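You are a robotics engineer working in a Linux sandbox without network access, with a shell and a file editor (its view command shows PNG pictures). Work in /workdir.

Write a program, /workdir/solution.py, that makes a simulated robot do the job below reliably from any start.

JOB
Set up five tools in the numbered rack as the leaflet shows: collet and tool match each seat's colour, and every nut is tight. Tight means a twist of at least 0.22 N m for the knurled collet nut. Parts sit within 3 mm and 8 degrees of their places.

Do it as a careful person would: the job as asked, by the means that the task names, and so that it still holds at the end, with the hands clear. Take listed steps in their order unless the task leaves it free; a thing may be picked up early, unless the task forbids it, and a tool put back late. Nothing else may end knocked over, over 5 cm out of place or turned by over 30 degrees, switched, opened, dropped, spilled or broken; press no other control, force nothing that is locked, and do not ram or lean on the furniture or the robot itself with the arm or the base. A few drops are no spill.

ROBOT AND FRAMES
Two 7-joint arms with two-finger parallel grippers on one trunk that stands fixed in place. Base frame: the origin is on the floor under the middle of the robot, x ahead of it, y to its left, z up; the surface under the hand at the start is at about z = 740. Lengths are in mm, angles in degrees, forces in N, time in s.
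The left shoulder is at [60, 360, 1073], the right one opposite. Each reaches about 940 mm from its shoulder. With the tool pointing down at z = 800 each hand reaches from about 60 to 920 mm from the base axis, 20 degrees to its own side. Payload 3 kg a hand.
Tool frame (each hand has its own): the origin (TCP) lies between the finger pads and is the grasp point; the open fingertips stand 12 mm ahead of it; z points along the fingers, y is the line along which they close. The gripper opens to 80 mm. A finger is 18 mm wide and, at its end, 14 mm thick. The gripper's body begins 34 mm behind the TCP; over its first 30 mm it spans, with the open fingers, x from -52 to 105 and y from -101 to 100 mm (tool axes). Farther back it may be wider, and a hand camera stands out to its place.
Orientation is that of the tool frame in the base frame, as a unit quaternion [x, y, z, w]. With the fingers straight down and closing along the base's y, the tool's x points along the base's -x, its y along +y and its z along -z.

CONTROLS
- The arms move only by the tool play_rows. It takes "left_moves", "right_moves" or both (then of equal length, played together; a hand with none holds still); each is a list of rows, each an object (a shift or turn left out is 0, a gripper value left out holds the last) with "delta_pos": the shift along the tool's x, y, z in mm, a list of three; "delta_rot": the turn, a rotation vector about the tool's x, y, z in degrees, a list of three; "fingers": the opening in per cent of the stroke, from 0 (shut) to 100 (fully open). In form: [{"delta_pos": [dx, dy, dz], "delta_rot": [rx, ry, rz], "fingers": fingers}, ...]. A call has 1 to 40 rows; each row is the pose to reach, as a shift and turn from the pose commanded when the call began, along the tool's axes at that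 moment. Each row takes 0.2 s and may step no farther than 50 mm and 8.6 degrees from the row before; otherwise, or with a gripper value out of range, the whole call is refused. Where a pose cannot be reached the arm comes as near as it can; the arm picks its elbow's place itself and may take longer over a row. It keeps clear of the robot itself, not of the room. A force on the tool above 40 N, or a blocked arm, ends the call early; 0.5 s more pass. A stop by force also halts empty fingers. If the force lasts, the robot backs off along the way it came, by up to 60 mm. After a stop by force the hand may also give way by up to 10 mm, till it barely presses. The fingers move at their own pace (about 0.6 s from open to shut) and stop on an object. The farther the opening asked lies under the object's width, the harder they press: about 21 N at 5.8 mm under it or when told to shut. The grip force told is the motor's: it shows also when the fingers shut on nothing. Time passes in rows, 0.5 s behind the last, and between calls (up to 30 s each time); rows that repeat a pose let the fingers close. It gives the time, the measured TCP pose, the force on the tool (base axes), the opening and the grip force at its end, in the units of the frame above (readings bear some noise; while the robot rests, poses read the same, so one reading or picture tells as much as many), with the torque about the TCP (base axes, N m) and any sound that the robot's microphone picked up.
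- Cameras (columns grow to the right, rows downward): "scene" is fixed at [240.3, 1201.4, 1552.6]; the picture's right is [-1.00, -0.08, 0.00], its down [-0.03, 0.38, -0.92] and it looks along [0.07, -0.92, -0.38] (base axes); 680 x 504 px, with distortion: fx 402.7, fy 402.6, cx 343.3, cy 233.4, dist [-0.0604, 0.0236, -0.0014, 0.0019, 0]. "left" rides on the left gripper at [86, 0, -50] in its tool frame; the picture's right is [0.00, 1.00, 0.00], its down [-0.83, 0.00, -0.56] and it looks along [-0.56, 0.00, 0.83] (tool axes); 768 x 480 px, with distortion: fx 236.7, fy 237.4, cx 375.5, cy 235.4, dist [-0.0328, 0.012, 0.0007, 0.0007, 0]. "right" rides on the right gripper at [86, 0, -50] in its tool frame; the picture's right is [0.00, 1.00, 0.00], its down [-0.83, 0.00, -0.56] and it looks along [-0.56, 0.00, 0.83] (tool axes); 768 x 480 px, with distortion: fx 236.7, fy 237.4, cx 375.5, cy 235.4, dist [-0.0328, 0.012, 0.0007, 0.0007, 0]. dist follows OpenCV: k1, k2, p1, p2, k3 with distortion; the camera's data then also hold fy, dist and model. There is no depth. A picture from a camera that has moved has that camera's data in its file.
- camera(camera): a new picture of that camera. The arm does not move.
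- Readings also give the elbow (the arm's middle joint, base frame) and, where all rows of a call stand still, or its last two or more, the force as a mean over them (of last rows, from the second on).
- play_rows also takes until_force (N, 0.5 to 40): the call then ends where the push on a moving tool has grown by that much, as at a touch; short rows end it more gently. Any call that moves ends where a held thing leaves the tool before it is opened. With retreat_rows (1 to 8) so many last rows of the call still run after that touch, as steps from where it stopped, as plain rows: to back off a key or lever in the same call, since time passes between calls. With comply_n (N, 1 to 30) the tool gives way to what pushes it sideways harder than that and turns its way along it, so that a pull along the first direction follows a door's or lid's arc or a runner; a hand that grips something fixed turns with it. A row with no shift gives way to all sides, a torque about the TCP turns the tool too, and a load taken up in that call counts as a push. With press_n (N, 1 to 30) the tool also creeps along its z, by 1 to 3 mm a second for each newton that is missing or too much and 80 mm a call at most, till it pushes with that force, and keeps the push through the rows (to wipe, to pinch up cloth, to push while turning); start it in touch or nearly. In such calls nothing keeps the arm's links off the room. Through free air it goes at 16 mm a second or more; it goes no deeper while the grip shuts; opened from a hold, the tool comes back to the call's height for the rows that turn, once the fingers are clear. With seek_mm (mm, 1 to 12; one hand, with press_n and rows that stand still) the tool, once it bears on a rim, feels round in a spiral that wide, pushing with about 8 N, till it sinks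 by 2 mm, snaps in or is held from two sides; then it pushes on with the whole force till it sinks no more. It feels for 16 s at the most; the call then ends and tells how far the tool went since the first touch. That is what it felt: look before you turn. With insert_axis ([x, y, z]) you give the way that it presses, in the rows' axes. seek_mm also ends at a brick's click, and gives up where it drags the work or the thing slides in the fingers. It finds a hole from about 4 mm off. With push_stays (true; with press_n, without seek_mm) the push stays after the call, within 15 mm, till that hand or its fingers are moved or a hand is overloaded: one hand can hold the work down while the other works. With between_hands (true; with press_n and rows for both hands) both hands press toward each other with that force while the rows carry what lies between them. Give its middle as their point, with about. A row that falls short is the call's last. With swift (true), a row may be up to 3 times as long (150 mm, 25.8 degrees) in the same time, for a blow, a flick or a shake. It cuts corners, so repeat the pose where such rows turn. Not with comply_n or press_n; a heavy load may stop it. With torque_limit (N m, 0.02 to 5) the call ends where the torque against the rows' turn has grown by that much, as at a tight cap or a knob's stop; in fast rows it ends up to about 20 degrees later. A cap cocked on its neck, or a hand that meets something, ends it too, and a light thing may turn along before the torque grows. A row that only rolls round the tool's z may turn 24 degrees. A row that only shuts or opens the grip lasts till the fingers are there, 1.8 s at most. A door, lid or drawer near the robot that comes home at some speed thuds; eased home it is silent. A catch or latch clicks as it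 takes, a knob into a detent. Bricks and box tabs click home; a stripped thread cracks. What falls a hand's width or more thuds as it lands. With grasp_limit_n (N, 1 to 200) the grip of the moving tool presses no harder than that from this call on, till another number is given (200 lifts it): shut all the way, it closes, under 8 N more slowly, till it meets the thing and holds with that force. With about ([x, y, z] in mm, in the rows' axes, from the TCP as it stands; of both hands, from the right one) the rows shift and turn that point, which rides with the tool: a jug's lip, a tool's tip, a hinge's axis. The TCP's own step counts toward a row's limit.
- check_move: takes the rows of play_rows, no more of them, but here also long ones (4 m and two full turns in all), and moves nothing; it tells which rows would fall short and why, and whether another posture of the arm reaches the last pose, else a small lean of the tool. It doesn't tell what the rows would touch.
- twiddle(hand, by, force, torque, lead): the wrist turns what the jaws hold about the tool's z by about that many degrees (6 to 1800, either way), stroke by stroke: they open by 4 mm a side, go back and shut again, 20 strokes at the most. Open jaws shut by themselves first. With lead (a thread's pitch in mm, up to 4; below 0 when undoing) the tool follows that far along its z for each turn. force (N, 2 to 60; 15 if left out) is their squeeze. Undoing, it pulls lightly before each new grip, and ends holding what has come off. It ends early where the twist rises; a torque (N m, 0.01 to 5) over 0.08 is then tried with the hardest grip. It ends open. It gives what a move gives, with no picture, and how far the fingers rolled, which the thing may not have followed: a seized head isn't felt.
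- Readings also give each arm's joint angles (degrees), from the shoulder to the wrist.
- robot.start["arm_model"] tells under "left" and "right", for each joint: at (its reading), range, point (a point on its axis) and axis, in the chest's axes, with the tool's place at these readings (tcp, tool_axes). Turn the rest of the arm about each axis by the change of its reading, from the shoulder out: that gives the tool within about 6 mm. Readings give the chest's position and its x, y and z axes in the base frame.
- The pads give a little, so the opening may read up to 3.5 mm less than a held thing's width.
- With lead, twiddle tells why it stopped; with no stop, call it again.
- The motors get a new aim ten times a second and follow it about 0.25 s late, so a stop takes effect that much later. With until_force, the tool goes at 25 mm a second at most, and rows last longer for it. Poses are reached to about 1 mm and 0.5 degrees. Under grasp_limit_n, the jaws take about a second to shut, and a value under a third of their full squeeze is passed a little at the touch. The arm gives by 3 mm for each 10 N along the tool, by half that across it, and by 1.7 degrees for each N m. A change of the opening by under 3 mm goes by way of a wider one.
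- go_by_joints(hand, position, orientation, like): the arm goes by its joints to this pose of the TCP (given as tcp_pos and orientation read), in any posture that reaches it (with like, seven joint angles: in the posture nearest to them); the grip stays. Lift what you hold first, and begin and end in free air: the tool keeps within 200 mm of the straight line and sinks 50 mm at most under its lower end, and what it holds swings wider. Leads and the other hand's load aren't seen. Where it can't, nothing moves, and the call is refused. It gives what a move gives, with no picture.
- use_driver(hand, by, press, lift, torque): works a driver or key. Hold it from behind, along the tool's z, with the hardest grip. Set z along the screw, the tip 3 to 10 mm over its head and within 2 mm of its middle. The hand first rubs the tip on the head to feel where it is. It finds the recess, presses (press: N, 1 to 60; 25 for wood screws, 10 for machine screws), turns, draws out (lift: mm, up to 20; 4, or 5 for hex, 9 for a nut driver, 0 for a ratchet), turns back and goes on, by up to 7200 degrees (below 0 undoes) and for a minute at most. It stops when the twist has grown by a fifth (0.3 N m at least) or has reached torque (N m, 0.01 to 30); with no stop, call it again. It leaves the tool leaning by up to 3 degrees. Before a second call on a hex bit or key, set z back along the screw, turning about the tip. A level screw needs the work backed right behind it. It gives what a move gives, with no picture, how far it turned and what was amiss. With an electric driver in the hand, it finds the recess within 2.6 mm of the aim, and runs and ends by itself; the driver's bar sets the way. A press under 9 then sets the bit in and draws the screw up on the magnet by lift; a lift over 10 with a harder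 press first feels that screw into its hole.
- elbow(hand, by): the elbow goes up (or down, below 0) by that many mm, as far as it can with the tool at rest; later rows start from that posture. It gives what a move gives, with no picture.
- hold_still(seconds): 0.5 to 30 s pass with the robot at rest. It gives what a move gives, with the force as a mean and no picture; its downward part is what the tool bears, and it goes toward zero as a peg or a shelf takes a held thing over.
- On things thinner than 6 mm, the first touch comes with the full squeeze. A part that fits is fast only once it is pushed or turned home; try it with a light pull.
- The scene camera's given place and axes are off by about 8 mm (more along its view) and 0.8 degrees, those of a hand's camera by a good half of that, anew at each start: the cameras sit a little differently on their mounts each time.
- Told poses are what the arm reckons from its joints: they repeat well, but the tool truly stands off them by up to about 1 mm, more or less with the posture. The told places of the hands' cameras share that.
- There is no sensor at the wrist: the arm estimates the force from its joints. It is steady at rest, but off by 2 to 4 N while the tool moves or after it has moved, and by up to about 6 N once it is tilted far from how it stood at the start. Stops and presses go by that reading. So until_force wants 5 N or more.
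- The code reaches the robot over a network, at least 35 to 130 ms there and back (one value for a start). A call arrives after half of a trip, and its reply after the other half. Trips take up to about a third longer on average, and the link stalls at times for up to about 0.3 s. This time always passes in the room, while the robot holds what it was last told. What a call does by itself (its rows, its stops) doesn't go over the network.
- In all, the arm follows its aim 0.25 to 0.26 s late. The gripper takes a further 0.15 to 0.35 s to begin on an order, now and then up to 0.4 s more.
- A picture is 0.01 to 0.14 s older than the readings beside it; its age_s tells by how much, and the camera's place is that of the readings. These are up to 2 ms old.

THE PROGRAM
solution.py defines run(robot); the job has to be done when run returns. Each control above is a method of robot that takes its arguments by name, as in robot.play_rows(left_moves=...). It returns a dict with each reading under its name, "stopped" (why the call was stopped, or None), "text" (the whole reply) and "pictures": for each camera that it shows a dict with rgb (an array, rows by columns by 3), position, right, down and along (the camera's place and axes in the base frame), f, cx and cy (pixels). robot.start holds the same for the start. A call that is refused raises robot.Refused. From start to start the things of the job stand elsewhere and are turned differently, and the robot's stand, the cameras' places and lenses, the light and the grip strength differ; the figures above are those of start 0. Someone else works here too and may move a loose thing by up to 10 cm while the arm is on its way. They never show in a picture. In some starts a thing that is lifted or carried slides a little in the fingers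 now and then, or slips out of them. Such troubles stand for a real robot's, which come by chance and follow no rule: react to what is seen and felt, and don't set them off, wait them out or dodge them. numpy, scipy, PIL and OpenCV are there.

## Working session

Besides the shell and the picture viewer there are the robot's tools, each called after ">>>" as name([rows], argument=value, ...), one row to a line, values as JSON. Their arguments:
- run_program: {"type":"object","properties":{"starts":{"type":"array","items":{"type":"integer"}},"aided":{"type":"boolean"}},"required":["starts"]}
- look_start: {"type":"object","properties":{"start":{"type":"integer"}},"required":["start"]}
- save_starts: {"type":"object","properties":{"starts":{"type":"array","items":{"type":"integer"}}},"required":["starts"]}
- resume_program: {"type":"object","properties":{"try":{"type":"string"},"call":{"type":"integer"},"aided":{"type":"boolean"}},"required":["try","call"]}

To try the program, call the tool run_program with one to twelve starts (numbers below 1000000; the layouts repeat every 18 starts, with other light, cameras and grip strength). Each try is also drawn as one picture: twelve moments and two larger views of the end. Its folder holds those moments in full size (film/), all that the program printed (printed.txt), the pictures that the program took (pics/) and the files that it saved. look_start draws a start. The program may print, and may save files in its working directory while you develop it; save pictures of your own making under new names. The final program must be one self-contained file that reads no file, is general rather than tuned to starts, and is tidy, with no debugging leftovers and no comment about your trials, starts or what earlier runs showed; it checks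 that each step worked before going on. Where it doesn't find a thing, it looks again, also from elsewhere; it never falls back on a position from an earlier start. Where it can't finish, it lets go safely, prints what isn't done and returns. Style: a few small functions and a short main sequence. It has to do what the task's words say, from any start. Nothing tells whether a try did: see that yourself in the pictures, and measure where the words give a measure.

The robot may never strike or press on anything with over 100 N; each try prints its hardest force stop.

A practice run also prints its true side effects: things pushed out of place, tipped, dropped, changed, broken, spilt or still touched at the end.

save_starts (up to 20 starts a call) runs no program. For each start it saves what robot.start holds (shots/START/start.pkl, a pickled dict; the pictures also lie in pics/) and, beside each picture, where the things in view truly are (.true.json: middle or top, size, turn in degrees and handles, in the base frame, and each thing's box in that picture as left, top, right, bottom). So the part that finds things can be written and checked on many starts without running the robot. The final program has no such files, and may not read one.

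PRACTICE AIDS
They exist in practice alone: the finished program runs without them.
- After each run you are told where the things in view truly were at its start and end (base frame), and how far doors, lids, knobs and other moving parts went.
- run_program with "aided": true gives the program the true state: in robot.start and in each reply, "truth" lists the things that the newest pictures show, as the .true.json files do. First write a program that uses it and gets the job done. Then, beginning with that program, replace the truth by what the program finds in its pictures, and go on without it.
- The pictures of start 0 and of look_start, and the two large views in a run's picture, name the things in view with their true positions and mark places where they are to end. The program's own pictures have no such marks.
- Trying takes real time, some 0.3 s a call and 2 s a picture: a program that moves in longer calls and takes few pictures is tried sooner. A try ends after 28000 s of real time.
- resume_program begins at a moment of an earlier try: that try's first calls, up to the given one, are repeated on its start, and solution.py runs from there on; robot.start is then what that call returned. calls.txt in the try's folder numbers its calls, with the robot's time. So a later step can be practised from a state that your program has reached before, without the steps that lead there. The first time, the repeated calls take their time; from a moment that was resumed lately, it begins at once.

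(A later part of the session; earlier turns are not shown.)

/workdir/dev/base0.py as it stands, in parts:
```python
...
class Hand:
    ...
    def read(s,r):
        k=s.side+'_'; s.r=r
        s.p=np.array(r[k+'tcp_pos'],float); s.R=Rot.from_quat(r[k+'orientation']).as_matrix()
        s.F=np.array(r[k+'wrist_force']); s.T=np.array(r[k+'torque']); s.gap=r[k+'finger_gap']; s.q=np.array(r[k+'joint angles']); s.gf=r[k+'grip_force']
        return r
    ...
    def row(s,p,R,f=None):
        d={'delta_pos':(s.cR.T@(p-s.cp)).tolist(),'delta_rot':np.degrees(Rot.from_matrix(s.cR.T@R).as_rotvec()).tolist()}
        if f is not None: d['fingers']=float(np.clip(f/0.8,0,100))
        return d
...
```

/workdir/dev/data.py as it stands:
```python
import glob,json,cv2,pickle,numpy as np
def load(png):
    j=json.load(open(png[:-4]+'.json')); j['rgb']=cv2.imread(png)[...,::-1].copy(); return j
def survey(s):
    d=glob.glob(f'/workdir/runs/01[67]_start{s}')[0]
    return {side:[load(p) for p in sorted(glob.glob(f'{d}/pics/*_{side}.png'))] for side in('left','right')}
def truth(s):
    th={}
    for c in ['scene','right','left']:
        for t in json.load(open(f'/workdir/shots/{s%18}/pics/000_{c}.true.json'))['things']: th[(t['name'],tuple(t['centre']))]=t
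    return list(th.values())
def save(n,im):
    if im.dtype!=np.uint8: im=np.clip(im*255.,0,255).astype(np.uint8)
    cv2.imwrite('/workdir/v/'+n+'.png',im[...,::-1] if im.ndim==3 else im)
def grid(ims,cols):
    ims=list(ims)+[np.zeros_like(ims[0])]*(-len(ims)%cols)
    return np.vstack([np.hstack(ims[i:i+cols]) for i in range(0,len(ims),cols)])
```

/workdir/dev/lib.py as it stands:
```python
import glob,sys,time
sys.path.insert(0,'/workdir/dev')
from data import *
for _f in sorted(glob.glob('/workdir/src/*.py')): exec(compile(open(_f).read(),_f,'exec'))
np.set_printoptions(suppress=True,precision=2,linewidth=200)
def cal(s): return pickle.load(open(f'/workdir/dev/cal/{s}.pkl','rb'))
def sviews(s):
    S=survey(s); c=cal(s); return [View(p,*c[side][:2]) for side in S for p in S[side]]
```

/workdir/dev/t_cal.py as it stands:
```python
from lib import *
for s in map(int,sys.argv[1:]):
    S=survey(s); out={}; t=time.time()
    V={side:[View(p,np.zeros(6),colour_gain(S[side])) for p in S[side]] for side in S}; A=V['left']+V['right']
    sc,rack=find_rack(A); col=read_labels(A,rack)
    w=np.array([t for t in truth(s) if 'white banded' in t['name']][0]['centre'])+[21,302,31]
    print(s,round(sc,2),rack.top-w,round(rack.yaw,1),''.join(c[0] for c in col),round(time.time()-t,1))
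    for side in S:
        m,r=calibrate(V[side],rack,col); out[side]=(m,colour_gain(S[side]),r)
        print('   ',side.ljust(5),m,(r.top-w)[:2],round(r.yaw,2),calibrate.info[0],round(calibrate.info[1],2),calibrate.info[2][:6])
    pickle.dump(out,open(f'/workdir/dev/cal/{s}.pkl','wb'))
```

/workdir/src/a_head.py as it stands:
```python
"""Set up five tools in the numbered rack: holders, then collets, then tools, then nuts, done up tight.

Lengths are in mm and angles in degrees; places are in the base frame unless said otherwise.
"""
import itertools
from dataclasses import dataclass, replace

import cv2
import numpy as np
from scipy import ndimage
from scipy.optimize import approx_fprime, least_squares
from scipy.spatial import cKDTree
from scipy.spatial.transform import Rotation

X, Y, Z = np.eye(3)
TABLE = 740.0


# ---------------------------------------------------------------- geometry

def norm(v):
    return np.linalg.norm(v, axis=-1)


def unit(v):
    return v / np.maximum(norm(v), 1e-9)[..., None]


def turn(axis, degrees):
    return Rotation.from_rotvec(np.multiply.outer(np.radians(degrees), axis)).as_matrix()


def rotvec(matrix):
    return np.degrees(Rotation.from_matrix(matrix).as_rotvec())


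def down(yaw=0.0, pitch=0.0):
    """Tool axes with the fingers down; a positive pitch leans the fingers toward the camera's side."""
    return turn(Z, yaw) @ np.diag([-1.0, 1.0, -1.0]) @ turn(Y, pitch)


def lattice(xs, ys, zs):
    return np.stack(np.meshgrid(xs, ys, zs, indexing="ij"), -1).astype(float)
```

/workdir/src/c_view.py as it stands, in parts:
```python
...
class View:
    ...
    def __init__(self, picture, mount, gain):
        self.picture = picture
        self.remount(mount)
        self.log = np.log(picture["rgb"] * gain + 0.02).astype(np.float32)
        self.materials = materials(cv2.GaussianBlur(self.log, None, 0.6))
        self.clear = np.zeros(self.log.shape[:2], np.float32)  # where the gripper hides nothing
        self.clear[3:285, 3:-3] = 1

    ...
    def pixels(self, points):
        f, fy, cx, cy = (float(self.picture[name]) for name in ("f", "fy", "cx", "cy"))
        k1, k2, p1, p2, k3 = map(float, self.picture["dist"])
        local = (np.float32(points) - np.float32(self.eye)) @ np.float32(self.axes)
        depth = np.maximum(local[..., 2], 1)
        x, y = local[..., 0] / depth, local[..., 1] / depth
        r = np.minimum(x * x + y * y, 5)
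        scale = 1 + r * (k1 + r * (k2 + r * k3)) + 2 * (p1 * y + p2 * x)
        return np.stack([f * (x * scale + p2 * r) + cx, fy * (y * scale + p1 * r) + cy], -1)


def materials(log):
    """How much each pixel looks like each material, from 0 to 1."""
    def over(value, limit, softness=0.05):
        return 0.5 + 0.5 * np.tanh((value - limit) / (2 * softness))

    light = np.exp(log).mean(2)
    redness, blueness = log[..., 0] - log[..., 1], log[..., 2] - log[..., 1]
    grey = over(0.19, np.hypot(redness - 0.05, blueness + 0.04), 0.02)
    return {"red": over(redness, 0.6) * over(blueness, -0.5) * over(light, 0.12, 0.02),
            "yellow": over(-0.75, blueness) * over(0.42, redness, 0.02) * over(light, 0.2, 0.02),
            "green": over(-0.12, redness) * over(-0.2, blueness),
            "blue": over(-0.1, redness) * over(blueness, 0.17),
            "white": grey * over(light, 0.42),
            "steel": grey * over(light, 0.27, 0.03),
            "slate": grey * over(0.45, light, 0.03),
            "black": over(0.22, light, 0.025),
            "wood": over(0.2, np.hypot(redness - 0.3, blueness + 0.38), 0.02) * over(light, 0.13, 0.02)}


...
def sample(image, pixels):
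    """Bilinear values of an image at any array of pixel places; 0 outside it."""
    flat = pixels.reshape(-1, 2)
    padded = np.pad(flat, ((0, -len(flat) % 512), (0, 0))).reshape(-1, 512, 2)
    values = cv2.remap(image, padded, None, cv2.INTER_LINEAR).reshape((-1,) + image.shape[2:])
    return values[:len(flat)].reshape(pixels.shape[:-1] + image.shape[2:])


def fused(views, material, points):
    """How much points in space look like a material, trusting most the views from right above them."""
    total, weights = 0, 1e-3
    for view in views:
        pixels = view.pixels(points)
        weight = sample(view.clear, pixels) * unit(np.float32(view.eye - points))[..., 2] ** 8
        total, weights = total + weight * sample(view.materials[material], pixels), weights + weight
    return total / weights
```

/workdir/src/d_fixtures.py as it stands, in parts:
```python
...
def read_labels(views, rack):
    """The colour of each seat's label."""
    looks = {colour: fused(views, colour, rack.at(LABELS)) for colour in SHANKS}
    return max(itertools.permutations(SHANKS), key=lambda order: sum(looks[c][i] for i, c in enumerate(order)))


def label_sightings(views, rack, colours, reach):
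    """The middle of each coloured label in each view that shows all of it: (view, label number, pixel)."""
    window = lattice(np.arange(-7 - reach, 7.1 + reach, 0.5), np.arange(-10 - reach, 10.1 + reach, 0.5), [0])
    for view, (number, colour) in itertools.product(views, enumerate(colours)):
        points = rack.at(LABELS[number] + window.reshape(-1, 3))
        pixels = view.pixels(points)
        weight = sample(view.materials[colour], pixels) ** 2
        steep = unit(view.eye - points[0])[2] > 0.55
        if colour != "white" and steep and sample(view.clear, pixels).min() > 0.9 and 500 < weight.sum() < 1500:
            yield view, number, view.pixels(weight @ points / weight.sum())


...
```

View /workdir/v/a.png

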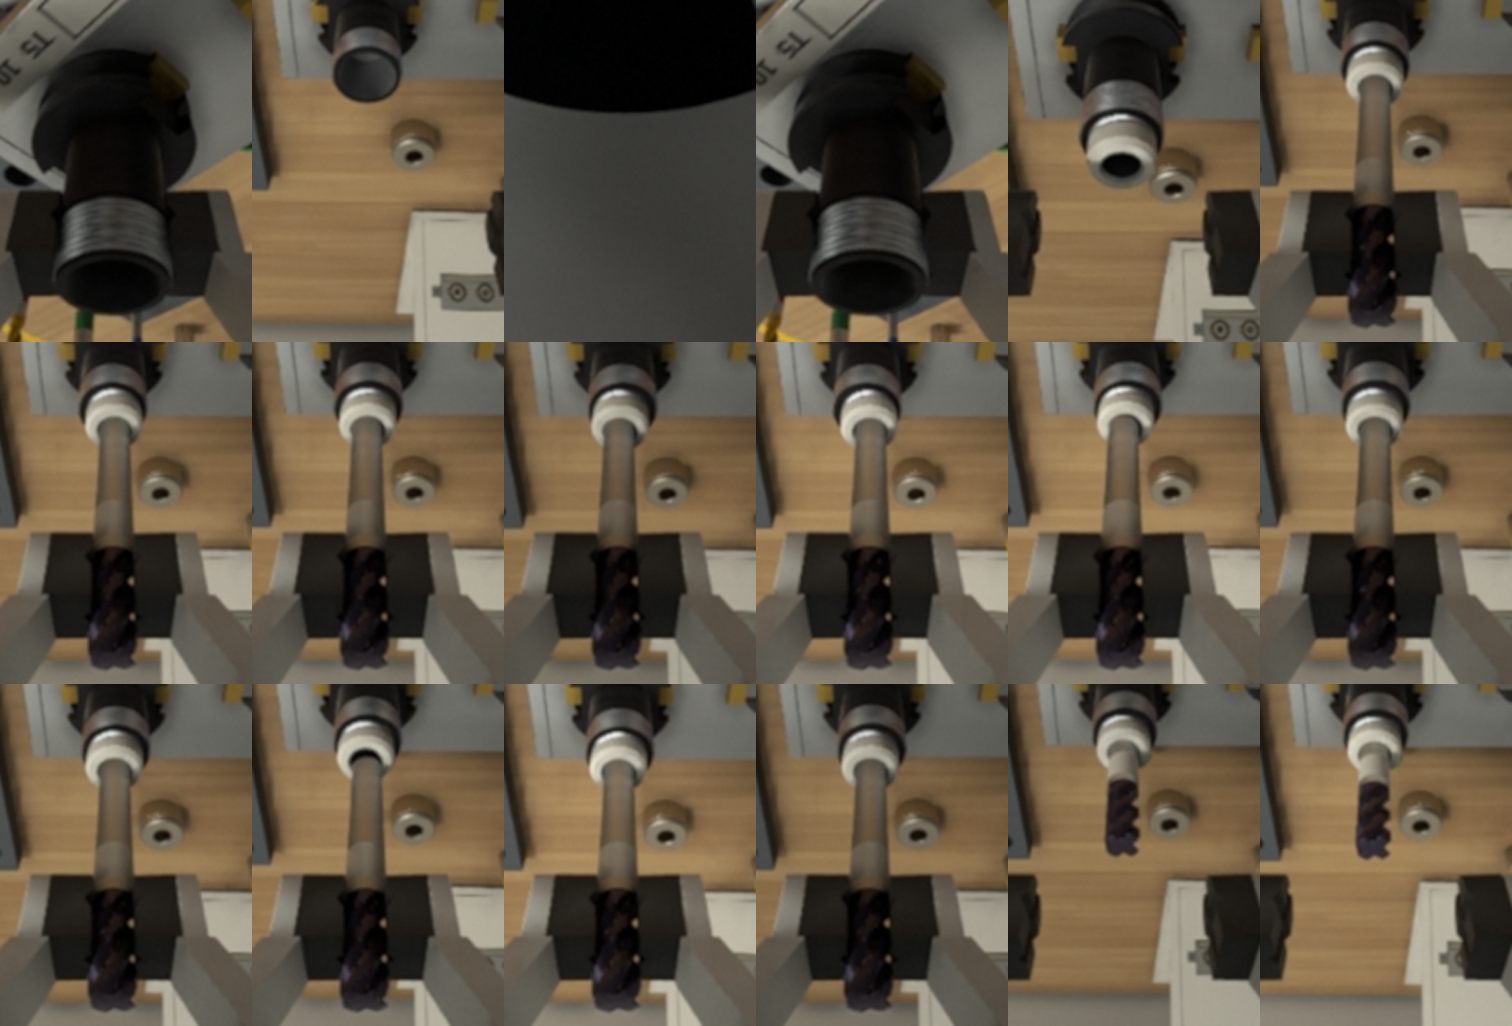

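```bash
cd /workdir; cat > src/b_shapes.py <<'EOF'


# ---------------------------------------------------------------- what the things look like

WOOD = np.array([0.60, 0.46, 0.34])
SHANKS = {"red": 8, "yellow": 6, "green": 12, "blue": 7, "white": 10}
FLUTES = {"red": "mirror", "yellow": "mirror", "green": "mirror", "blue": "black", "white": "black"}
MATERIALS = [*SHANKS, "steel", "slate", "black", "wood", "mirror"]
RACK_TOP = TABLE + 72
SEATS = lattice([0], np.arange(2, -3, -1) * 74, [0]).reshape(-1, 3)  # from the middle of the rack's top
LABELS = SEATS + [-32.8, 21.5, 0]
RANDOM = np.random.default_rng(0)


class Shape:
    """A turned part. Its profile runs from the bottom round the outside into the bore: (height, radius, material)."""

    def __init__(self, name, profile, mark, rests):
        self.name, self.profile = name, profile
        self.mark = mark  # its most telling patch: material, height, size
        self.rests = rests  # the tilts at which it can lie
        self.heights, self.radii = np.array([row[:2] for row in profile], float).T
        self.half = self.heights.max()
        self.cloud = self.surface(3.0)[0]

    def surface(self, step):
        points, labels = [], []
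        for (h0, r0, _), (h1, r1, material) in itertools.pairwise(self.profile):
            for h, r in np.linspace((h0, r0), (h1, r1), int(np.hypot(h1 - h0, r1 - r0) / step) + 2):
                points.append(circle(r, int(2 * np.pi * r / step) + 1) + h * Z)
                labels += [MATERIALS.index(material)] * len(points[-1])
        return np.vstack(points), np.array(labels)

    def depth(self, axes):
        """How far below its middle the part reaches."""
        up = np.clip(axes[..., 2:], -1, 1)
        return (self.radii * np.sqrt(1 - up ** 2) - self.heights * up).max(-1)

    @functools.cached_property
    def sketches(self):
        """The sketches for every 6 degrees between the part's axis and the line of sight."""
        cell = self.half / 70
        surface = self.surface(cell / 2)
        return [np.array(column) for column in zip(*(sketch(*surface, a, cell) for a in range(0, 181, 6)))]


def sketch(points, labels, angle, cell, count=96):
    """What shows of a surface from one side: patches and their materials, edges with their normals and materials."""
    frame = turn(Y, angle)
    local = points @ frame
    order = np.argsort(local[:, 2])
    nearest = np.full((241, 241), -1)
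    nearest[tuple((np.rint(local[order, :2] / cell).astype(int) + 120).T)] = order
    image = np.where(nearest < 0, -1, labels[nearest])
    normals, share = np.zeros(image.shape + (3,)), np.zeros(image.shape)
    rim = np.zeros(image.shape, bool)
    for label in np.unique(image)[1:]:
        patch = ndimage.binary_opening(image == label)
        slope = np.stack(np.gradient(cv2.GaussianBlur(patch.astype(float), None, 2)), -1)
        normals[patch] = -unit(slope[patch]) @ frame.T[:2]
        rim |= patch & ~ndimage.binary_erosion(patch)
        share[patch] = 3 if MATERIALS[label] in SHANKS else 0.5 if MATERIALS[label] == "mirror" else 1
    depth = ndimage.maximum_filter(np.where(nearest < 0, -99, local[nearest, 2]), 3)
    places = np.dstack([*(np.indices(image.shape) - 120) * cell, depth]) @ frame.T

    def spread(weights, number):
        total = np.cumsum(weights)
        return np.unravel_index(np.searchsorted(total, (np.arange(number) + RANDOM.random(number)) / number * total[-1]), image.shape)

    inner, edge = spread(share * ~rim, count // 2), spread(share * rim, count)
    return np.float32(places[inner]), image[inner], np.float32(places[edge]), np.float32(normals[edge]), image[edge]


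def collet_shape(colour):
    bore = SHANKS[colour] / 2 + 0.2
    profile = [(-10, 0, ""), (-10, bore, "black"), (-16, bore, "black"), (-16, 6.5, "mirror"), (7, 9.5, "mirror"),
               (9, 8.8, "mirror"), (16, 8.8, colour), (16, bore, colour), (0, bore, "black"), (0, 0, "black")]
    return Shape(f"{colour} collet", profile, (colour, 14, 7), (0, 83, 180))


def tool_shape(colour):
    radius, flutes = SHANKS[colour] / 2, FLUTES[colour]
    profile = [(-37.5, 0, ""), (-37.5, radius, "mirror"), (-1.5, radius, "mirror"), (9.5, radius, colour),
               (35, radius, flutes), (37.5, 0, flutes)]
    return Shape(f"{colour} tool", profile, (colour, 4, 4), (90,))


HOLDER = Shape("holder", [(-61, 0, ""), (-61, 4, "black"), (-56, 5.2, "black"), (-53, 3, "black"), (-46, 3, "black"),
                          (-46, 7.5, "black"), (-43, 8.2, "black"), (6.5, 15.9, "steel"), (6.5, 23, "black"),
                          (24.5, 23, "black"), (24.5, 12, "black"), (48.5, 12, "black"), (61.5, 12.4, "mirror"),
                          (61.5, 10, "black"), (40, 7, "black"), (40, 0, "black")],
               ("black", 20, 14), (0, 15, 76, 90, 180))
NUT = Shape("nut", [(6, 0, ""), (6, 12, "black"), (-12, 12, "black"), (-12, 17, "steel"), (9, 17, "mirror"),
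                    (12, 14.5, "mirror"), (12, 6.8, "steel"), (7, 6.8, "black"), (7, 0, "black")],
            ("steel", 12, 11), (0, 90, 180))
COLLETS = {colour: collet_shape(colour) for colour in SHANKS}
TOOLS = {colour: tool_shape(colour) for colour in SHANKS}


@dataclass(eq=False)
class Part:
    shape: Shape
    middle: np.ndarray
    axis: np.ndarray
    score: float = 1.0

    def at(self, height):
        return self.middle + height * self.axis

    def cloud(self):
        return self.middle + self.shape.cloud @ frames(self.axis, X + 0.1 * Y)
EOF
cat >> src/a_head.py <<'EOF'


def circle(radius, count):
    angles = np.arange(count) * 2 * np.pi / count
    return radius * np.c_[np.cos(angles), np.sin(angles), np.zeros(count)]


def frames(axes, toward):
    """Frames, as rows, with z along the axes and x as near to a given way as can be."""
    side = unit(np.cross(axes, toward))
    return np.stack([np.cross(side, axes), side, axes], -2)
EOF
sed -i 's/^import itertools/import functools\nimport itertools/' src/a_head.py
cat > src/e_parts.py <<'EOF'


# ---------------------------------------------------------------- finding the parts

def likeness(shape, views, middles, axes):
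    """How well the views show a part in each of many poses, from about 0 to 1."""
    total, weights = 0, 1e-9
    for view in views:
        sight = view.eye - middles
        angle = np.degrees(np.arccos(np.clip(np.sum(unit(sight) * axes, 1), -1, 1)))
        patches, paints, edges, normals, rims = (column[np.rint(angle / 6).astype(int)] for column in shape.sketches)
        frame, origin = np.float32(frames(axes, sight)), np.float32(middles[:, None])
        across = normals * np.float32(1.5 * norm(sight) / view.picture["f"])[:, None, None]
        on, inside, outside = (view.pixels(origin + p @ frame) for p in (patches, edges - across, edges + across))
        contrast = np.tanh(norm(sample(view.log, inside) - sample(view.log, outside)) / 0.6)
        polarity = view.looks_like(rims, inside) - view.looks_like(rims, outside)
        seen_on, seen_edge = sample(view.clear, on), sample(view.clear, outside)
        trust = (150 / norm(sight)) ** 2
        total = total + trust * (0.3 * (seen_on * view.looks_like(paints, on)).mean(1)
                                 + (seen_edge * (0.35 * contrast + 0.35 * polarity)).mean(1))
        weights = weights + trust * np.maximum(0.3 * seen_on.mean(1) + 0.7 * seen_edge.mean(1), 0.5)
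    return total / weights


def fit(shape, views, middles, axes, settle, shift=3.0, swing=8.0, rounds=9):
    """The best pose near some guesses; settle() turns any poses into ones that the part can really have."""
    for shrink in 0.7 ** np.arange(rounds):
        middles, axes = settle(middles, axes)
        scores = likeness(shape, views, middles, axes)
        best = np.argsort(-scores)[:8]
        part = Part(shape, middles[best[0]], axes[best[0]], scores[best[0]])
        kept = np.resize(best, 96 if swing else 40)
        noise = RANDOM.normal(size=(2, len(kept), 3)) * shrink
        noise[:, :len(best)] = 0
        middles, axes = middles[kept] + shift * noise[0], unit(axes[kept] + np.radians(swing) * noise[1])
    return part


def best_views(views, point, count=4):
    showing = [view for view in views if sample(view.clear, view.pixels(point + circle(12, 4))).min() > 0.9]
    return sorted(showing, key=lambda view: norm(view.eye - point))[:count]


def search(shape, views, floor, area, tilts, seeds=12):
    """The likeliest poses of parts that rest within an area (low and high corner), the best first."""
    material, height, size = shape.mark
    ground = lattice(*(np.arange(low, high, 3) for low, high in zip(*area)), [0])[:, :, 0]
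    ground[..., 2] = floor(ground)
    axes = np.vstack([circle(np.sin(t), int(1 + 23.9 * np.sin(t))) + np.cos(t) * Z for t in np.radians(tilts)])
    lifts = np.unique(np.rint((shape.depth(axes) + height * axes[:, 2]) / 4) * 4)
    marks = np.max([fused(views, material, ground + lift * Z) for lift in lifts], 0)
    blobs = ndimage.gaussian_filter(marks, size / 3) - ndimage.gaussian_filter(marks, size * 0.8)
    peaks = np.argwhere((blobs == ndimage.maximum_filter(blobs, size)) & (blobs > 0.03))
    offsets = lattice(*[np.linspace(-0.6, 0.6, 3) * size] * 2, [0]).reshape(-1, 1, 3)

    def settle(middles, axes):
        return np.c_[middles[:, :2], floor(middles) + shape.depth(axes)], axes

    found = []
    for peak in sorted(map(tuple, peaks), key=lambda peak: -blobs[peak])[:seeds]:
        near = best_views(views, ground[peak] + lifts[0] * Z)
        middles = (ground[peak] + offsets - height * axes).reshape(-1, 3)
        if near:
            found.append(fit(shape, near, middles, np.tile(axes, (9, 1)), settle, swing=8 * (len(axes) > 1)))
    return distinct(found)


def distinct(parts):
    """The best of the parts that claim the same place."""
    kept = []
    for part in sorted(parts, key=lambda part: -part.score):
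        if all(norm(part.middle - other.middle) > 0.7 * (part.shape.radii.max() + other.shape.radii.max())
               for other in kept):
            kept.append(part)
    return kept
EOF
python3 - <<'EOF'
p='/workdir/src/c_view.py'; s=open(p).read()
s=s.replace('''        return np.stack([f * (x * scale + p2 * r) + cx, fy * (y * scale + p1 * r) + cy], -1)
''','''        return np.stack([f * (x * scale + p2 * r) + cx, fy * (y * scale + p1 * r) + cy], -1)

    def looks_like(self, material, pixels):
        """How much pixels look like a material, given by its name or by a number for each pixel."""
        number = MATERIALS.index(material) if isinstance(material, str) else material
        return sample(self.materials, pixels + np.float32(np.multiply.outer(number, [0, len(self.log)]))) / np.float32(255)
''')
s=s.replace('''        self.materials = materials(cv2.GaussianBlur(self.log, None, 0.6))
''','''        looks = materials(cv2.GaussianBlur(self.log, None, 0.6))
        self.materials = np.uint8(255 * np.vstack([looks[material] for material in MATERIALS]))
''')
s=s.replace('''            "black": over''','''            "mirror": 0.5 + 0.5 * grey * over(light, 0.2, 0.03),
            "black": over''')
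s=s.replace('sample(view.materials[material], pixels)','view.looks_like(material, pixels)')
open(p,'w').write(s)
p='/workdir/src/d_fixtures.py'; s=open(p).read()
s=s.replace('sample(view.materials[colour], pixels)','view.looks_like(colour, pixels)')
s=s.replace('''    looks = {colour: fused(views, colour, rack.at(LABELS)) for colour in SHANKS}
''','''    window = rack.at(LABELS[:, None] + lattice(range(-12, 13, 3), range(-15, 16, 3), [0]).reshape(-1, 3))
    looks = {colour: fused(views, colour, window).mean(1) * (colour != "white") for colour in SHANKS}
''')
open(p,'w').write(s)
EOF
cat > dev/t_det.py <<'EOF'
from lib import *
def tpart(t):
    n=t['name'].split(); sh=HOLDER if 'holder' in n else NUT if 'nut' in n else COLLETS[n[0]] if 'collet' in n else TOOLS[n[0]]
    return Part(sh,np.array(t['centre']),turn(Z,t['yaw'])@turn(Y,t['tilt'])@Z)
if __name__=='__main__':
  for s in map(int,sys.argv[1:]):
    V=sviews(s); T=[tpart(t) for t in truth(s)]; floor=lambda p:np.full(p.shape[:-1],740.)
    print('START',s)
    for sh in [HOLDER,NUT,*COLLETS.values()]:
        t=time.time(); n=5 if sh in(HOLDER,NUT) else 1
        F=search(sh,V,floor,((260,-600),(980,640)),sh.rests if sh is HOLDER else (0,),30 if sh in (NUT,COLLETS['white']) else 12)
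        o=''
        for f in F[:n+1]:
            c=[p for p in T if p.shape is sh and norm(p.middle-f.middle)<20]
            o+=f' {f.score:.2f}'+(f'[{norm(c[0].middle-f.middle):.1f}'+(f',{np.degrees(np.arccos(c[0].axis@f.axis)):.0f}]' if sh is HOLDER else ']') if c else f'({f.middle[0]:.0f},{f.middle[1]:.0f})')
        print('  ',sh.name[:3],f'{time.time()-t:.0f}s',o,end='\n' if n==5 else '')
    print()
EOF
cd dev; export OMP_NUM_THREADS=1; python3 t_cal.py 3 >/dev/null;  python3 t_det.py 0 1 2 3 4 5 6 7 8 > /tmp/a & python3 t_det.py 9 10 11 12 13 14 15 16 17 > /tmp/b; wait; cat /tmp/a /tmp/b
```

```text
START 0
   hol 1s  0.68[2.5,2] 0.64[1.2,1] 0.63[1.5,2] 0.60[2.9,76] 0.60[1.4,1] 0.43(267,106)
START 9
   hol 1s  0.74[2.9,0] 0.73[3.3,2] 0.73[3.0,2] 0.71[2.1,1] 0.68[1.9,1] 0.38(574,249)Traceback (most recent call last):
  File "/workdir/dev/t_det.py", line 11, in <module>
    F=search(sh,V,floor,((260,-600),(980,640)),sh.rests if sh is HOLDER else (0,),30 if sh in (NUT,COLLETS['white']) else 12)
  File "/workdir/src/e_parts.py", line 64, in search
    found.append(fit(shape, near, middles, np.tile(axes, (9, 1)), settle, swing=8 * (len(axes) > 1)))
                 ~~~^^^^^^^^^^^^^^^^^^^^^^^^^^^^^^^^^^^^^^^^^^^^^^^^^^^^^^^^^^^^^^^^^^^^^^^^^^^^^^^^
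  File "/workdir/src/e_parts.py", line 29, in fit
    scores = likeness(shape, views, middles, axes)
  File "/workdir/src/e_parts.py", line 11, in likeness
    patches, paints, edges, normals, rims = (column[np.rint(angle / 6).astype(int)] for column in shape.sketches)
                                                                                                  ^^^^^^^^^^^^^^
    val = self.func(instance)
  File "/workdir/src/b_shapes.py", line 44, in sketches
    return [np.array(column) for column in zip(*(sketch(*surface, a, cell) for a in range(0, 181, 6)))]
                                           ~~~^^^^^^^^^^^^^^^^^^^^^^^^^^^^^^^^^^^^^^^^^^^^^^^^^^^^^^^^
  File "/workdir/src/b_shapes.py", line 44, in <genexpr>
    return [np.array(column) for column in zip(*(sketch(*surface, a, cell) for a in range(0, 181, 6)))]
                                                 ~~~~~~^^^^^^^^^^^^^^^^^^^
  File "/workdir/src/b_shapes.py", line 53, in sketch
    nearest[tuple((np.rint(local[order, :2] / cell).astype(int) + 120).T)] = order
    ~~~~~~~^^^^^^^^^^^^^^^^^^^^^^^^^^^^^^^^^^^^^^^^^^^^^^^^^^^^^^^^^^^^^^^
IndexError: index 241 is out of bounds for axis 0 with size 241
Traceback (most recent call last):
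  File "/workdir/dev/t_det.py", line 11, in <module>
    F=search(sh,V,floor,((260,-600),(980,640)),sh.rests if sh is HOLDER else (0,),30 if sh in (NUT,COLLETS['white']) else 12)
  File "/workdir/src/e_parts.py", line 64, in search
    found.append(fit(shape, near, middles, np.tile(axes, (9, 1)), settle, swing=8 * (len(axes) > 1)))
                 ~~~^^^^^^^^^^^^^^^^^^^^^^^^^^^^^^^^^^^^^^^^^^^^^^^^^^^^^^^^^^^^^^^^^^^^^^^^^^^^^^^^
  File "/workdir/src/e_parts.py", line 29, in fit
    scores = likeness(shape, views, middles, axes)
  File "/workdir/src/e_parts.py", line 11, in likeness
    patches, paints, edges, normals, rims = (column[np.rint(angle / 6).astype(int)] for column in shape.sketches)
                                                                                                  ^^^^^^^^^^^^^^
  File "/workdir/src/b_shapes.py", line 44, in sketches
    return [np.array(column) for column in zip(*(sketch(*surface, a, cell) for a in range(0, 181, 6)))]
                                           ~~~^^^^^^^^^^^^^^^^^^^^^^^^^^^^^^^^^^^^^^^^^^^^^^^^^^^^^^^^
  File "/workdir/src/b_shapes.py", line 44, in <genexpr>
    return [np.array(column) for column in zip(*(sketch(*surface, a, cell) for a in range(0, 181, 6)))]
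                                                 ~~~~~~^^^^^^^^^^^^^^^^^^^
  File "/workdir/src/b_shapes.py", line 53, in sketch
    nearest[tuple((np.rint(local[order, :2] / cell).astype(int) + 120).T)] = order
    ~~~~~~~^^^^^^^^^^^^^^^^^^^^^^^^^^^^^^^^^^^^^^^^^^^^^^^^^^^^^^^^^^^^^^^
IndexError: index 241 is out of bounds for axis 0 with size 241
```

```bash
cd /workdir; sed -i 's|cell = self.half / 70|cell = norm(self.cloud).max() / 70|; s|np.full((241, 241), -1)|np.full((161, 161), -1)|; s|astype(int) + 120|astype(int) + 80|; s|(np.indices(image.shape) - 120)|(np.indices(image.shape) - 80)|' src/b_shapes.py; cd dev; export OMP_NUM_THREADS=1;  python3 t_det.py 0 1 2 3 4 5 6 7 8 > /tmp/a 2>&1 & python3 t_det.py 9 10 11 12 13 14 15 16 17 > /tmp/b 2>&1; wait; cat /tmp/a /tmp/b
```

```text
START 0
   hol 1s  0.69[2.3,1] 0.62[2.1,1] 0.61[1.2,1] 0.60[1.6,0] 0.59[0.7,73] 0.42(233,465)
   nut 2s  0.66(535,-206) 0.66(638,-278) 0.61(502,-17) 0.58(779,37) 0.57[1.6] 0.49(810,314)
   red 1s  0.82[0.9] 0.48(619,327)   yel 1s  0.80[1.0] 0.46(617,241)   gre 1s  0.78[1.3] 0.30(758,-146)   blu 1s  0.60[0.1] 0.57(589,651)   whi 2s  0.72[0.7] 0.56(813,315)
START 1
   hol 1s  0.74[1.2,1] 0.74[1.6,1] 0.72[1.0,1] 0.69[1.1,0] 0.66[1.5,1] 0.44(577,648)
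   nut 1s  0.75(467,-128) 0.72(423,-334) 0.69(483,-407) 0.67[1.6] 0.62(906,-347) 0.47(825,623)
   red 0s  0.79[1.8] 0.48(551,533)   yel 0s  0.78[0.2] 0.46(699,580)   gre 0s  0.74[2.3] 0.29(543,-10)   blu 1s  0.80[0.4] 0.48(545,205)   whi 1s  0.79[1.1] 0.53(454,231)
START 2
   hol 1s  0.70[2.4,0] 0.70[1.5,1] 0.63[3.5,3] 0.62[4.0,4] 0.61[1.1,2] 0.44(242,622)
   nut 1s  0.74(348,-371) 0.72(392,-435) 0.71(492,-238) 0.71(523,-551) 0.65[1.6] 0.49(828,620)
   red 0s  0.83[0.9] 0.49(559,593)   yel 0s  0.79[0.9] 0.43(701,475)   gre 0s  0.83[0.2] 0.30(544,-11)   blu 1s  0.85[1.0] 0.46(551,187)   whi 1s  0.84[0.8] 0.53(673,147)
START 3
   hol 1s  0.75[2.4,0] 0.70[1.3,0] 0.67[1.4,1] 0.65[1.3,1] 0.62[1.5,2] 0.41(243,109)
   nut 1s  0.71[0.6] 0.66(698,-445) 0.66(716,-212) 0.65(406,-226) 0.63(782,-432) 0.43(746,-295)
   red 0s  0.72[1.7] 0.48(555,594)   yel 0s  0.84[0.9] 0.31(545,29)   gre 0s  0.70[0.7] 0.30(544,-11)   blu 0s  0.72[0.7] 0.43(546,297)   whi 1s  0.49(464,154) 0.49(489,-429)
START 4
   hol 1s  0.77[1.6,1] 0.74[3.0,2] 0.71[2.3,1] 0.70[1.1,0] 0.56[1.9,2] 0.40(248,638)
   nut 1s  0.72(714,-398) 0.65(859,-315) 0.65[3.0] 0.64(753,-92) 0.64(737,-10) 0.45(777,482)
   red 0s  0.78[0.9] 0.59(559,647)   yel 0s  0.75[2.4] 0.40(696,576)   gre 0s  0.72[1.4] 0.32(545,58)   blu 0s  0.79[2.2] 0.48(545,417)   whi 1s  0.76[1.4] 0.57(778,484)
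START 5
   hol 1s  0.76[1.6,1] 0.75[1.6,0] 0.74[1.4,1] 0.69[1.0,0] 0.69[0.9,1] 0.44(286,642)
   nut 1s  0.71(506,-286) 0.69(786,-472) 0.67[0.6] 0.66(878,-328) 0.63(931,-415) 0.44(857,272)
   red 0s  0.83[0.5] 0.48(604,594)   yel 0s  0.82[1.5] 0.47(748,578)   gre 0s  0.80[0.7] 0.26(757,-348)   blu 0s  0.79[0.8] 0.52(593,319)   whi 1s  0.82[0.2] 0.50(656,383)
START 6
   hol 1s  0.76[2.9,0] 0.73[2.2,109] 0.66[2.8,2] 0.65[1.1,0] 0.50(676,304) 0.41(274,-134)
   nut 1s  0.63(438,-78) 0.62[7.5] 0.61[6.2] 0.54(772,20) 0.51(882,338) 0.50(540,307)
   red 0s  0.75[6.8] 0.49(617,269)   yel 0s  0.56[5.9] 0.38(747,621)   gre 0s  0.50(700,10) 0.30(604,123)   blu 0s  0.73[7.3] 0.51(597,476)   whi 1s  0.65[5.5] 0.56(542,307)
START 7
   hol 1s  0.69[1.7,0] 0.68[0.9,2] 0.68[1.6,1] 0.67[1.7,1] 0.66[2.9,1] 0.42(585,299)
   nut 1s  0.70(452,-201) 0.69(609,-326) 0.66(415,-71) 0.63(902,-194) 0.52[2.6] 0.45(731,199)
   red 0s  0.72[1.6] 0.49(561,271)   yel 0s  0.79[3.5] 0.38(633,-332)   gre 0s  0.66[1.9] 0.28(544,115)   blu 0s  0.66[4.6] 0.61(546,595)   whi 1s  0.81[5.3] 0.54(603,-327)
START 8
   hol 1s  0.69[1.3,1] 0.68[1.4,1] 0.67[0.9,152] 0.60[4.4,93] 0.36(244,-329) 0.35(589,336)
   nut 1s  0.65[0.9] 0.65(640,-271) 0.64(768,-267) 0.64(676,72) 0.63(867,-148) 0.45(451,377)
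   red 0s  0.73[0.9] 0.33(559,326)   yel 0s  0.78[1.8] 0.43(265,556)   gre 0s  0.76[2.0] 0.28(546,174)   blu 0s  0.74[0.3] 0.58(548,588)   whi 1s  0.72[1.6] 0.62(678,334)
START 9
   hol 1s  0.75[2.5,1] 0.73[4.0,4] 0.71[2.9,2] 0.69[2.1,0] 0.66[1.9,1] 0.38(576,246)
   nut 2s  0.71(535,-318) 0.67(561,-452) 0.65(604,-374) 0.60[2.2] 0.60(838,-206) 0.49(667,104)
   red 1s  0.80[1.2] 0.64(552,649)   yel 1s  0.70[1.3] 0.33(543,145)   gre 1s  0.69[1.2] 0.31(705,-259)   blu 1s  0.72[1.7] 0.46(544,297)   whi 2s  0.80[0.7] 0.54(789,496)
START 10
   hol 1s  0.76[1.6,1] 0.70[1.9,1] 0.66[1.6,1] 0.65[2.1,26] 0.65[1.5,0] 0.37(244,557)
   nut 1s  0.71[2.3] 0.70(375,-155) 0.61(754,-16) 0.59(937,-389) 0.58(898,-196) 0.47(825,441)
   red 0s  0.81[0.3] 0.56(557,639)   yel 0s  0.81[1.8] 0.37(837,461)   gre 0s  0.75[1.7] 0.31(703,-244)   blu 1s  0.69[1.7] 0.47(547,305)   whi 1s  0.74[1.7] 0.48(826,436)
START 11
   hol 1s  0.71[2.3,1] 0.68[1.9,0] 0.66[1.6,1] 0.66[2.7,15] 0.56[1.7,1] 0.40(245,627)
   nut 1s  0.72(710,-114) 0.71(590,-408) 0.71[0.5] 0.64(777,-346) 0.62(834,-228) 0.46(421,134)
   red 0s  0.79[1.3] 0.51(557,587)   yel 0s  0.80[2.6] 0.43(702,525)   gre 0s  0.69[0.8] 0.28(547,3)   blu 1s  0.70[1.8] 0.43(548,253)   whi 1s  0.51(405,69) 0.48(704,-112)
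START 12
   hol 1s  0.76[2.4,79] 0.74[0.9,1] 0.70[1.6,2] 0.69[2.0,2] 0.68[1.4,1] 0.49(240,660)
   nut 1s  0.71[0.8] 0.70(563,-438) 0.70(405,-289) 0.70(605,-555) 0.63(793,-489) 0.51(827,621)
   red 0s  0.81[1.1] 0.48(550,531)   yel 0s  0.80[2.3] 0.45(699,475)   gre 0s  0.69[1.4] 0.28(545,-11)   blu 0s  0.79[1.8] 0.52(545,318)   whi 1s  0.82[2.4] 0.52(602,-547)
START 13
   hol 1s  0.76[3.4,0] 0.72[1.7,1] 0.70[1.3,1] 0.68[3.0,0] 0.66[1.8,1] 0.46(588,292)
   nut 1s  0.73(615,-311) 0.69(426,-57) 0.68(671,-12) 0.67(828,-307) 0.65[2.5] 0.43(679,301)
   red 0s  0.89[1.9] 0.48(561,269)   yel 0s  0.88[1.9] 0.38(292,513)   gre 0s  0.75[1.5] 0.31(704,-196)   blu 0s  0.79[1.3] 0.51(551,593)   whi 1s  0.85[0.8] 0.58(680,300)
START 14
   hol 1s  0.73[2.9,0] 0.71[2.8,0] 0.70[2.2,2] 0.69[2.0,1] 0.67[2.3,0] 0.36(241,-339)
   nut 1s  0.73(466,-147) 0.73[1.2] 0.73(364,-183) 0.68(705,-33) 0.64(904,-250) 0.48(820,353)
   red 0s  0.82[1.4] 0.59(560,644)   yel 0s  0.84[1.4] 0.40(696,572)   gre 0s  0.72[2.3] 0.31(703,-261)   blu 1s  0.77[1.8] 0.46(545,302)   whi 1s  0.82[1.2] 0.53(725,174)
START 15
   hol 1s  0.74[2.1,1] 0.70[2.7,1] 0.68[1.7,2] 0.67[1.6,2] 0.66[1.9,1] 0.45(892,629)
   nut 1s  0.72[0.6] 0.72(736,-120) 0.69(426,-104) 0.69(728,-185) 0.68(721,45) 0.45(803,109)
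   red 0s  0.82[1.5] 0.45(609,584)   yel 0s  0.83[1.6] 0.33(603,90)   gre 0s  0.77[0.8] 0.32(757,-295)   blu 0s  0.82[1.0] 0.53(593,247)   whi 1s  0.82[0.3] 0.48(546,141)
START 16
   hol 1s  0.77[3.4,1] 0.68[2.0,1] 0.65[2.1,73] 0.62[1.8,3] 0.61[2.6,0] 0.40(624,672)
   nut 1s  0.63(616,-296) 0.61(763,-284) 0.59[8.1] 0.55[7.6] 0.47(674,-27) 0.45(839,498)
   red 0s  0.76[2.0] 0.31(558,328)   yel 0s  0.60[1.9] 0.39(264,558)   gre 0s  0.49[8.7] 0.28(543,177)   blu 0s  0.60(351,-78) 0.58(555,589)   whi 1s  0.59[8.0] 0.52(612,-292)
START 17
   hol 1s  0.68[2.8,1] 0.66[2.4,0] 0.66[2.0,1] 0.66[3.1,93] 0.60[3.2,63] 0.45(894,632)
   nut 1s  0.65(524,-170) 0.61(705,-470) 0.58(777,-380) 0.56[1.8] 0.50(524,46) 0.45(677,428)
   red 0s  0.73[2.6] 0.44(607,585)   yel 0s  0.63[1.3] 0.38(603,88)   gre 0s  0.70[1.8] 0.35(604,1)   blu 0s  0.64[0.7] 0.50(595,256)   whi 1s  0.82[0.3] 0.51(699,-470)
```

```bash
cd /workdir/dev; cat >> lib.py <<'EOF'
def tpart(t):
    n=t['name'].split(); sh=HOLDER if 'holder' in n else NUT if 'nut' in n else COLLETS[n[0]] if 'collet' in n else TOOLS[n[0]]
    return Part(sh,np.array(t['centre']),turn(Z,t['yaw'])@turn(Y,t['tilt'])@Z)
def overlay(v,p,size=240,mm=None,dots=True):
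    mm=mm or norm(p.shape.cloud).max()*1.6; c=v.pixels(p.middle); r=np.abs(v.pixels(p.middle+mm*v.axes.T[:2])-c).max(); k=size/2/r
    im=cv2.warpAffine(np.exp(v.log),np.array([[k,0,size/2-k*c[0]],[0,k,size/2-k*c[1]]]),(size,size),flags=cv2.INTER_CUBIC); im=np.uint8(np.clip(im,0,1)**.8*255)
    s=v.eye-p.middle; e=p.shape.sketches[2][int(round(np.degrees(np.arccos(np.clip(unit(s)@p.axis,-1,1)))/6))]
    if dots:
      for u in (v.pixels(p.middle+e@frames(p.axis,s))-c)*k+size/2: cv2.circle(im,(int(round(u[0])),int(round(u[1]))),1,(0,255,255),-1)
    cv2.putText(im,f'{likeness(p.shape,[v],p.middle[None],p.axis[None])[0]:.2f}',(2,14),0,.5,(255,0,255),1); return im
EOF
python3 - <<'EOF'
from lib import *
ims=[]
for s,xy in((6,(743,299)),(8,(556,557)),(3,(472,-38)),(11,(538,-213))):
    V=sviews(s); p=[tpart(t) for t in truth(s) if tuple(t['centre'][:2])==xy][0]; B=best_views(V,p.middle)
    f=fit(p.shape,B,p.middle[None],p.axis[None],lambda m,a:(m,a)); print(s,f.score,f.middle,f.axis)
    ims+=[overlay(v,p,190) for v in (B*2)[:4]]
save('a',grid(ims,8))
EOF
```

```text
6 0.6943677672947077 [743.38 298.96 759.8 ] [-0.99  0.14 -0.01]
8 0.5092133810193962 [554.83 557.02 759.37] [0.98 0.17 0.01]
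3 0.7295028949806573 [469.93 -35.56 756.08] [ 0.15 -0.16  0.98]
11 0.8613971695230322 [ 540.65 -213.47  756.14] [-0.13  0.    0.99]
```

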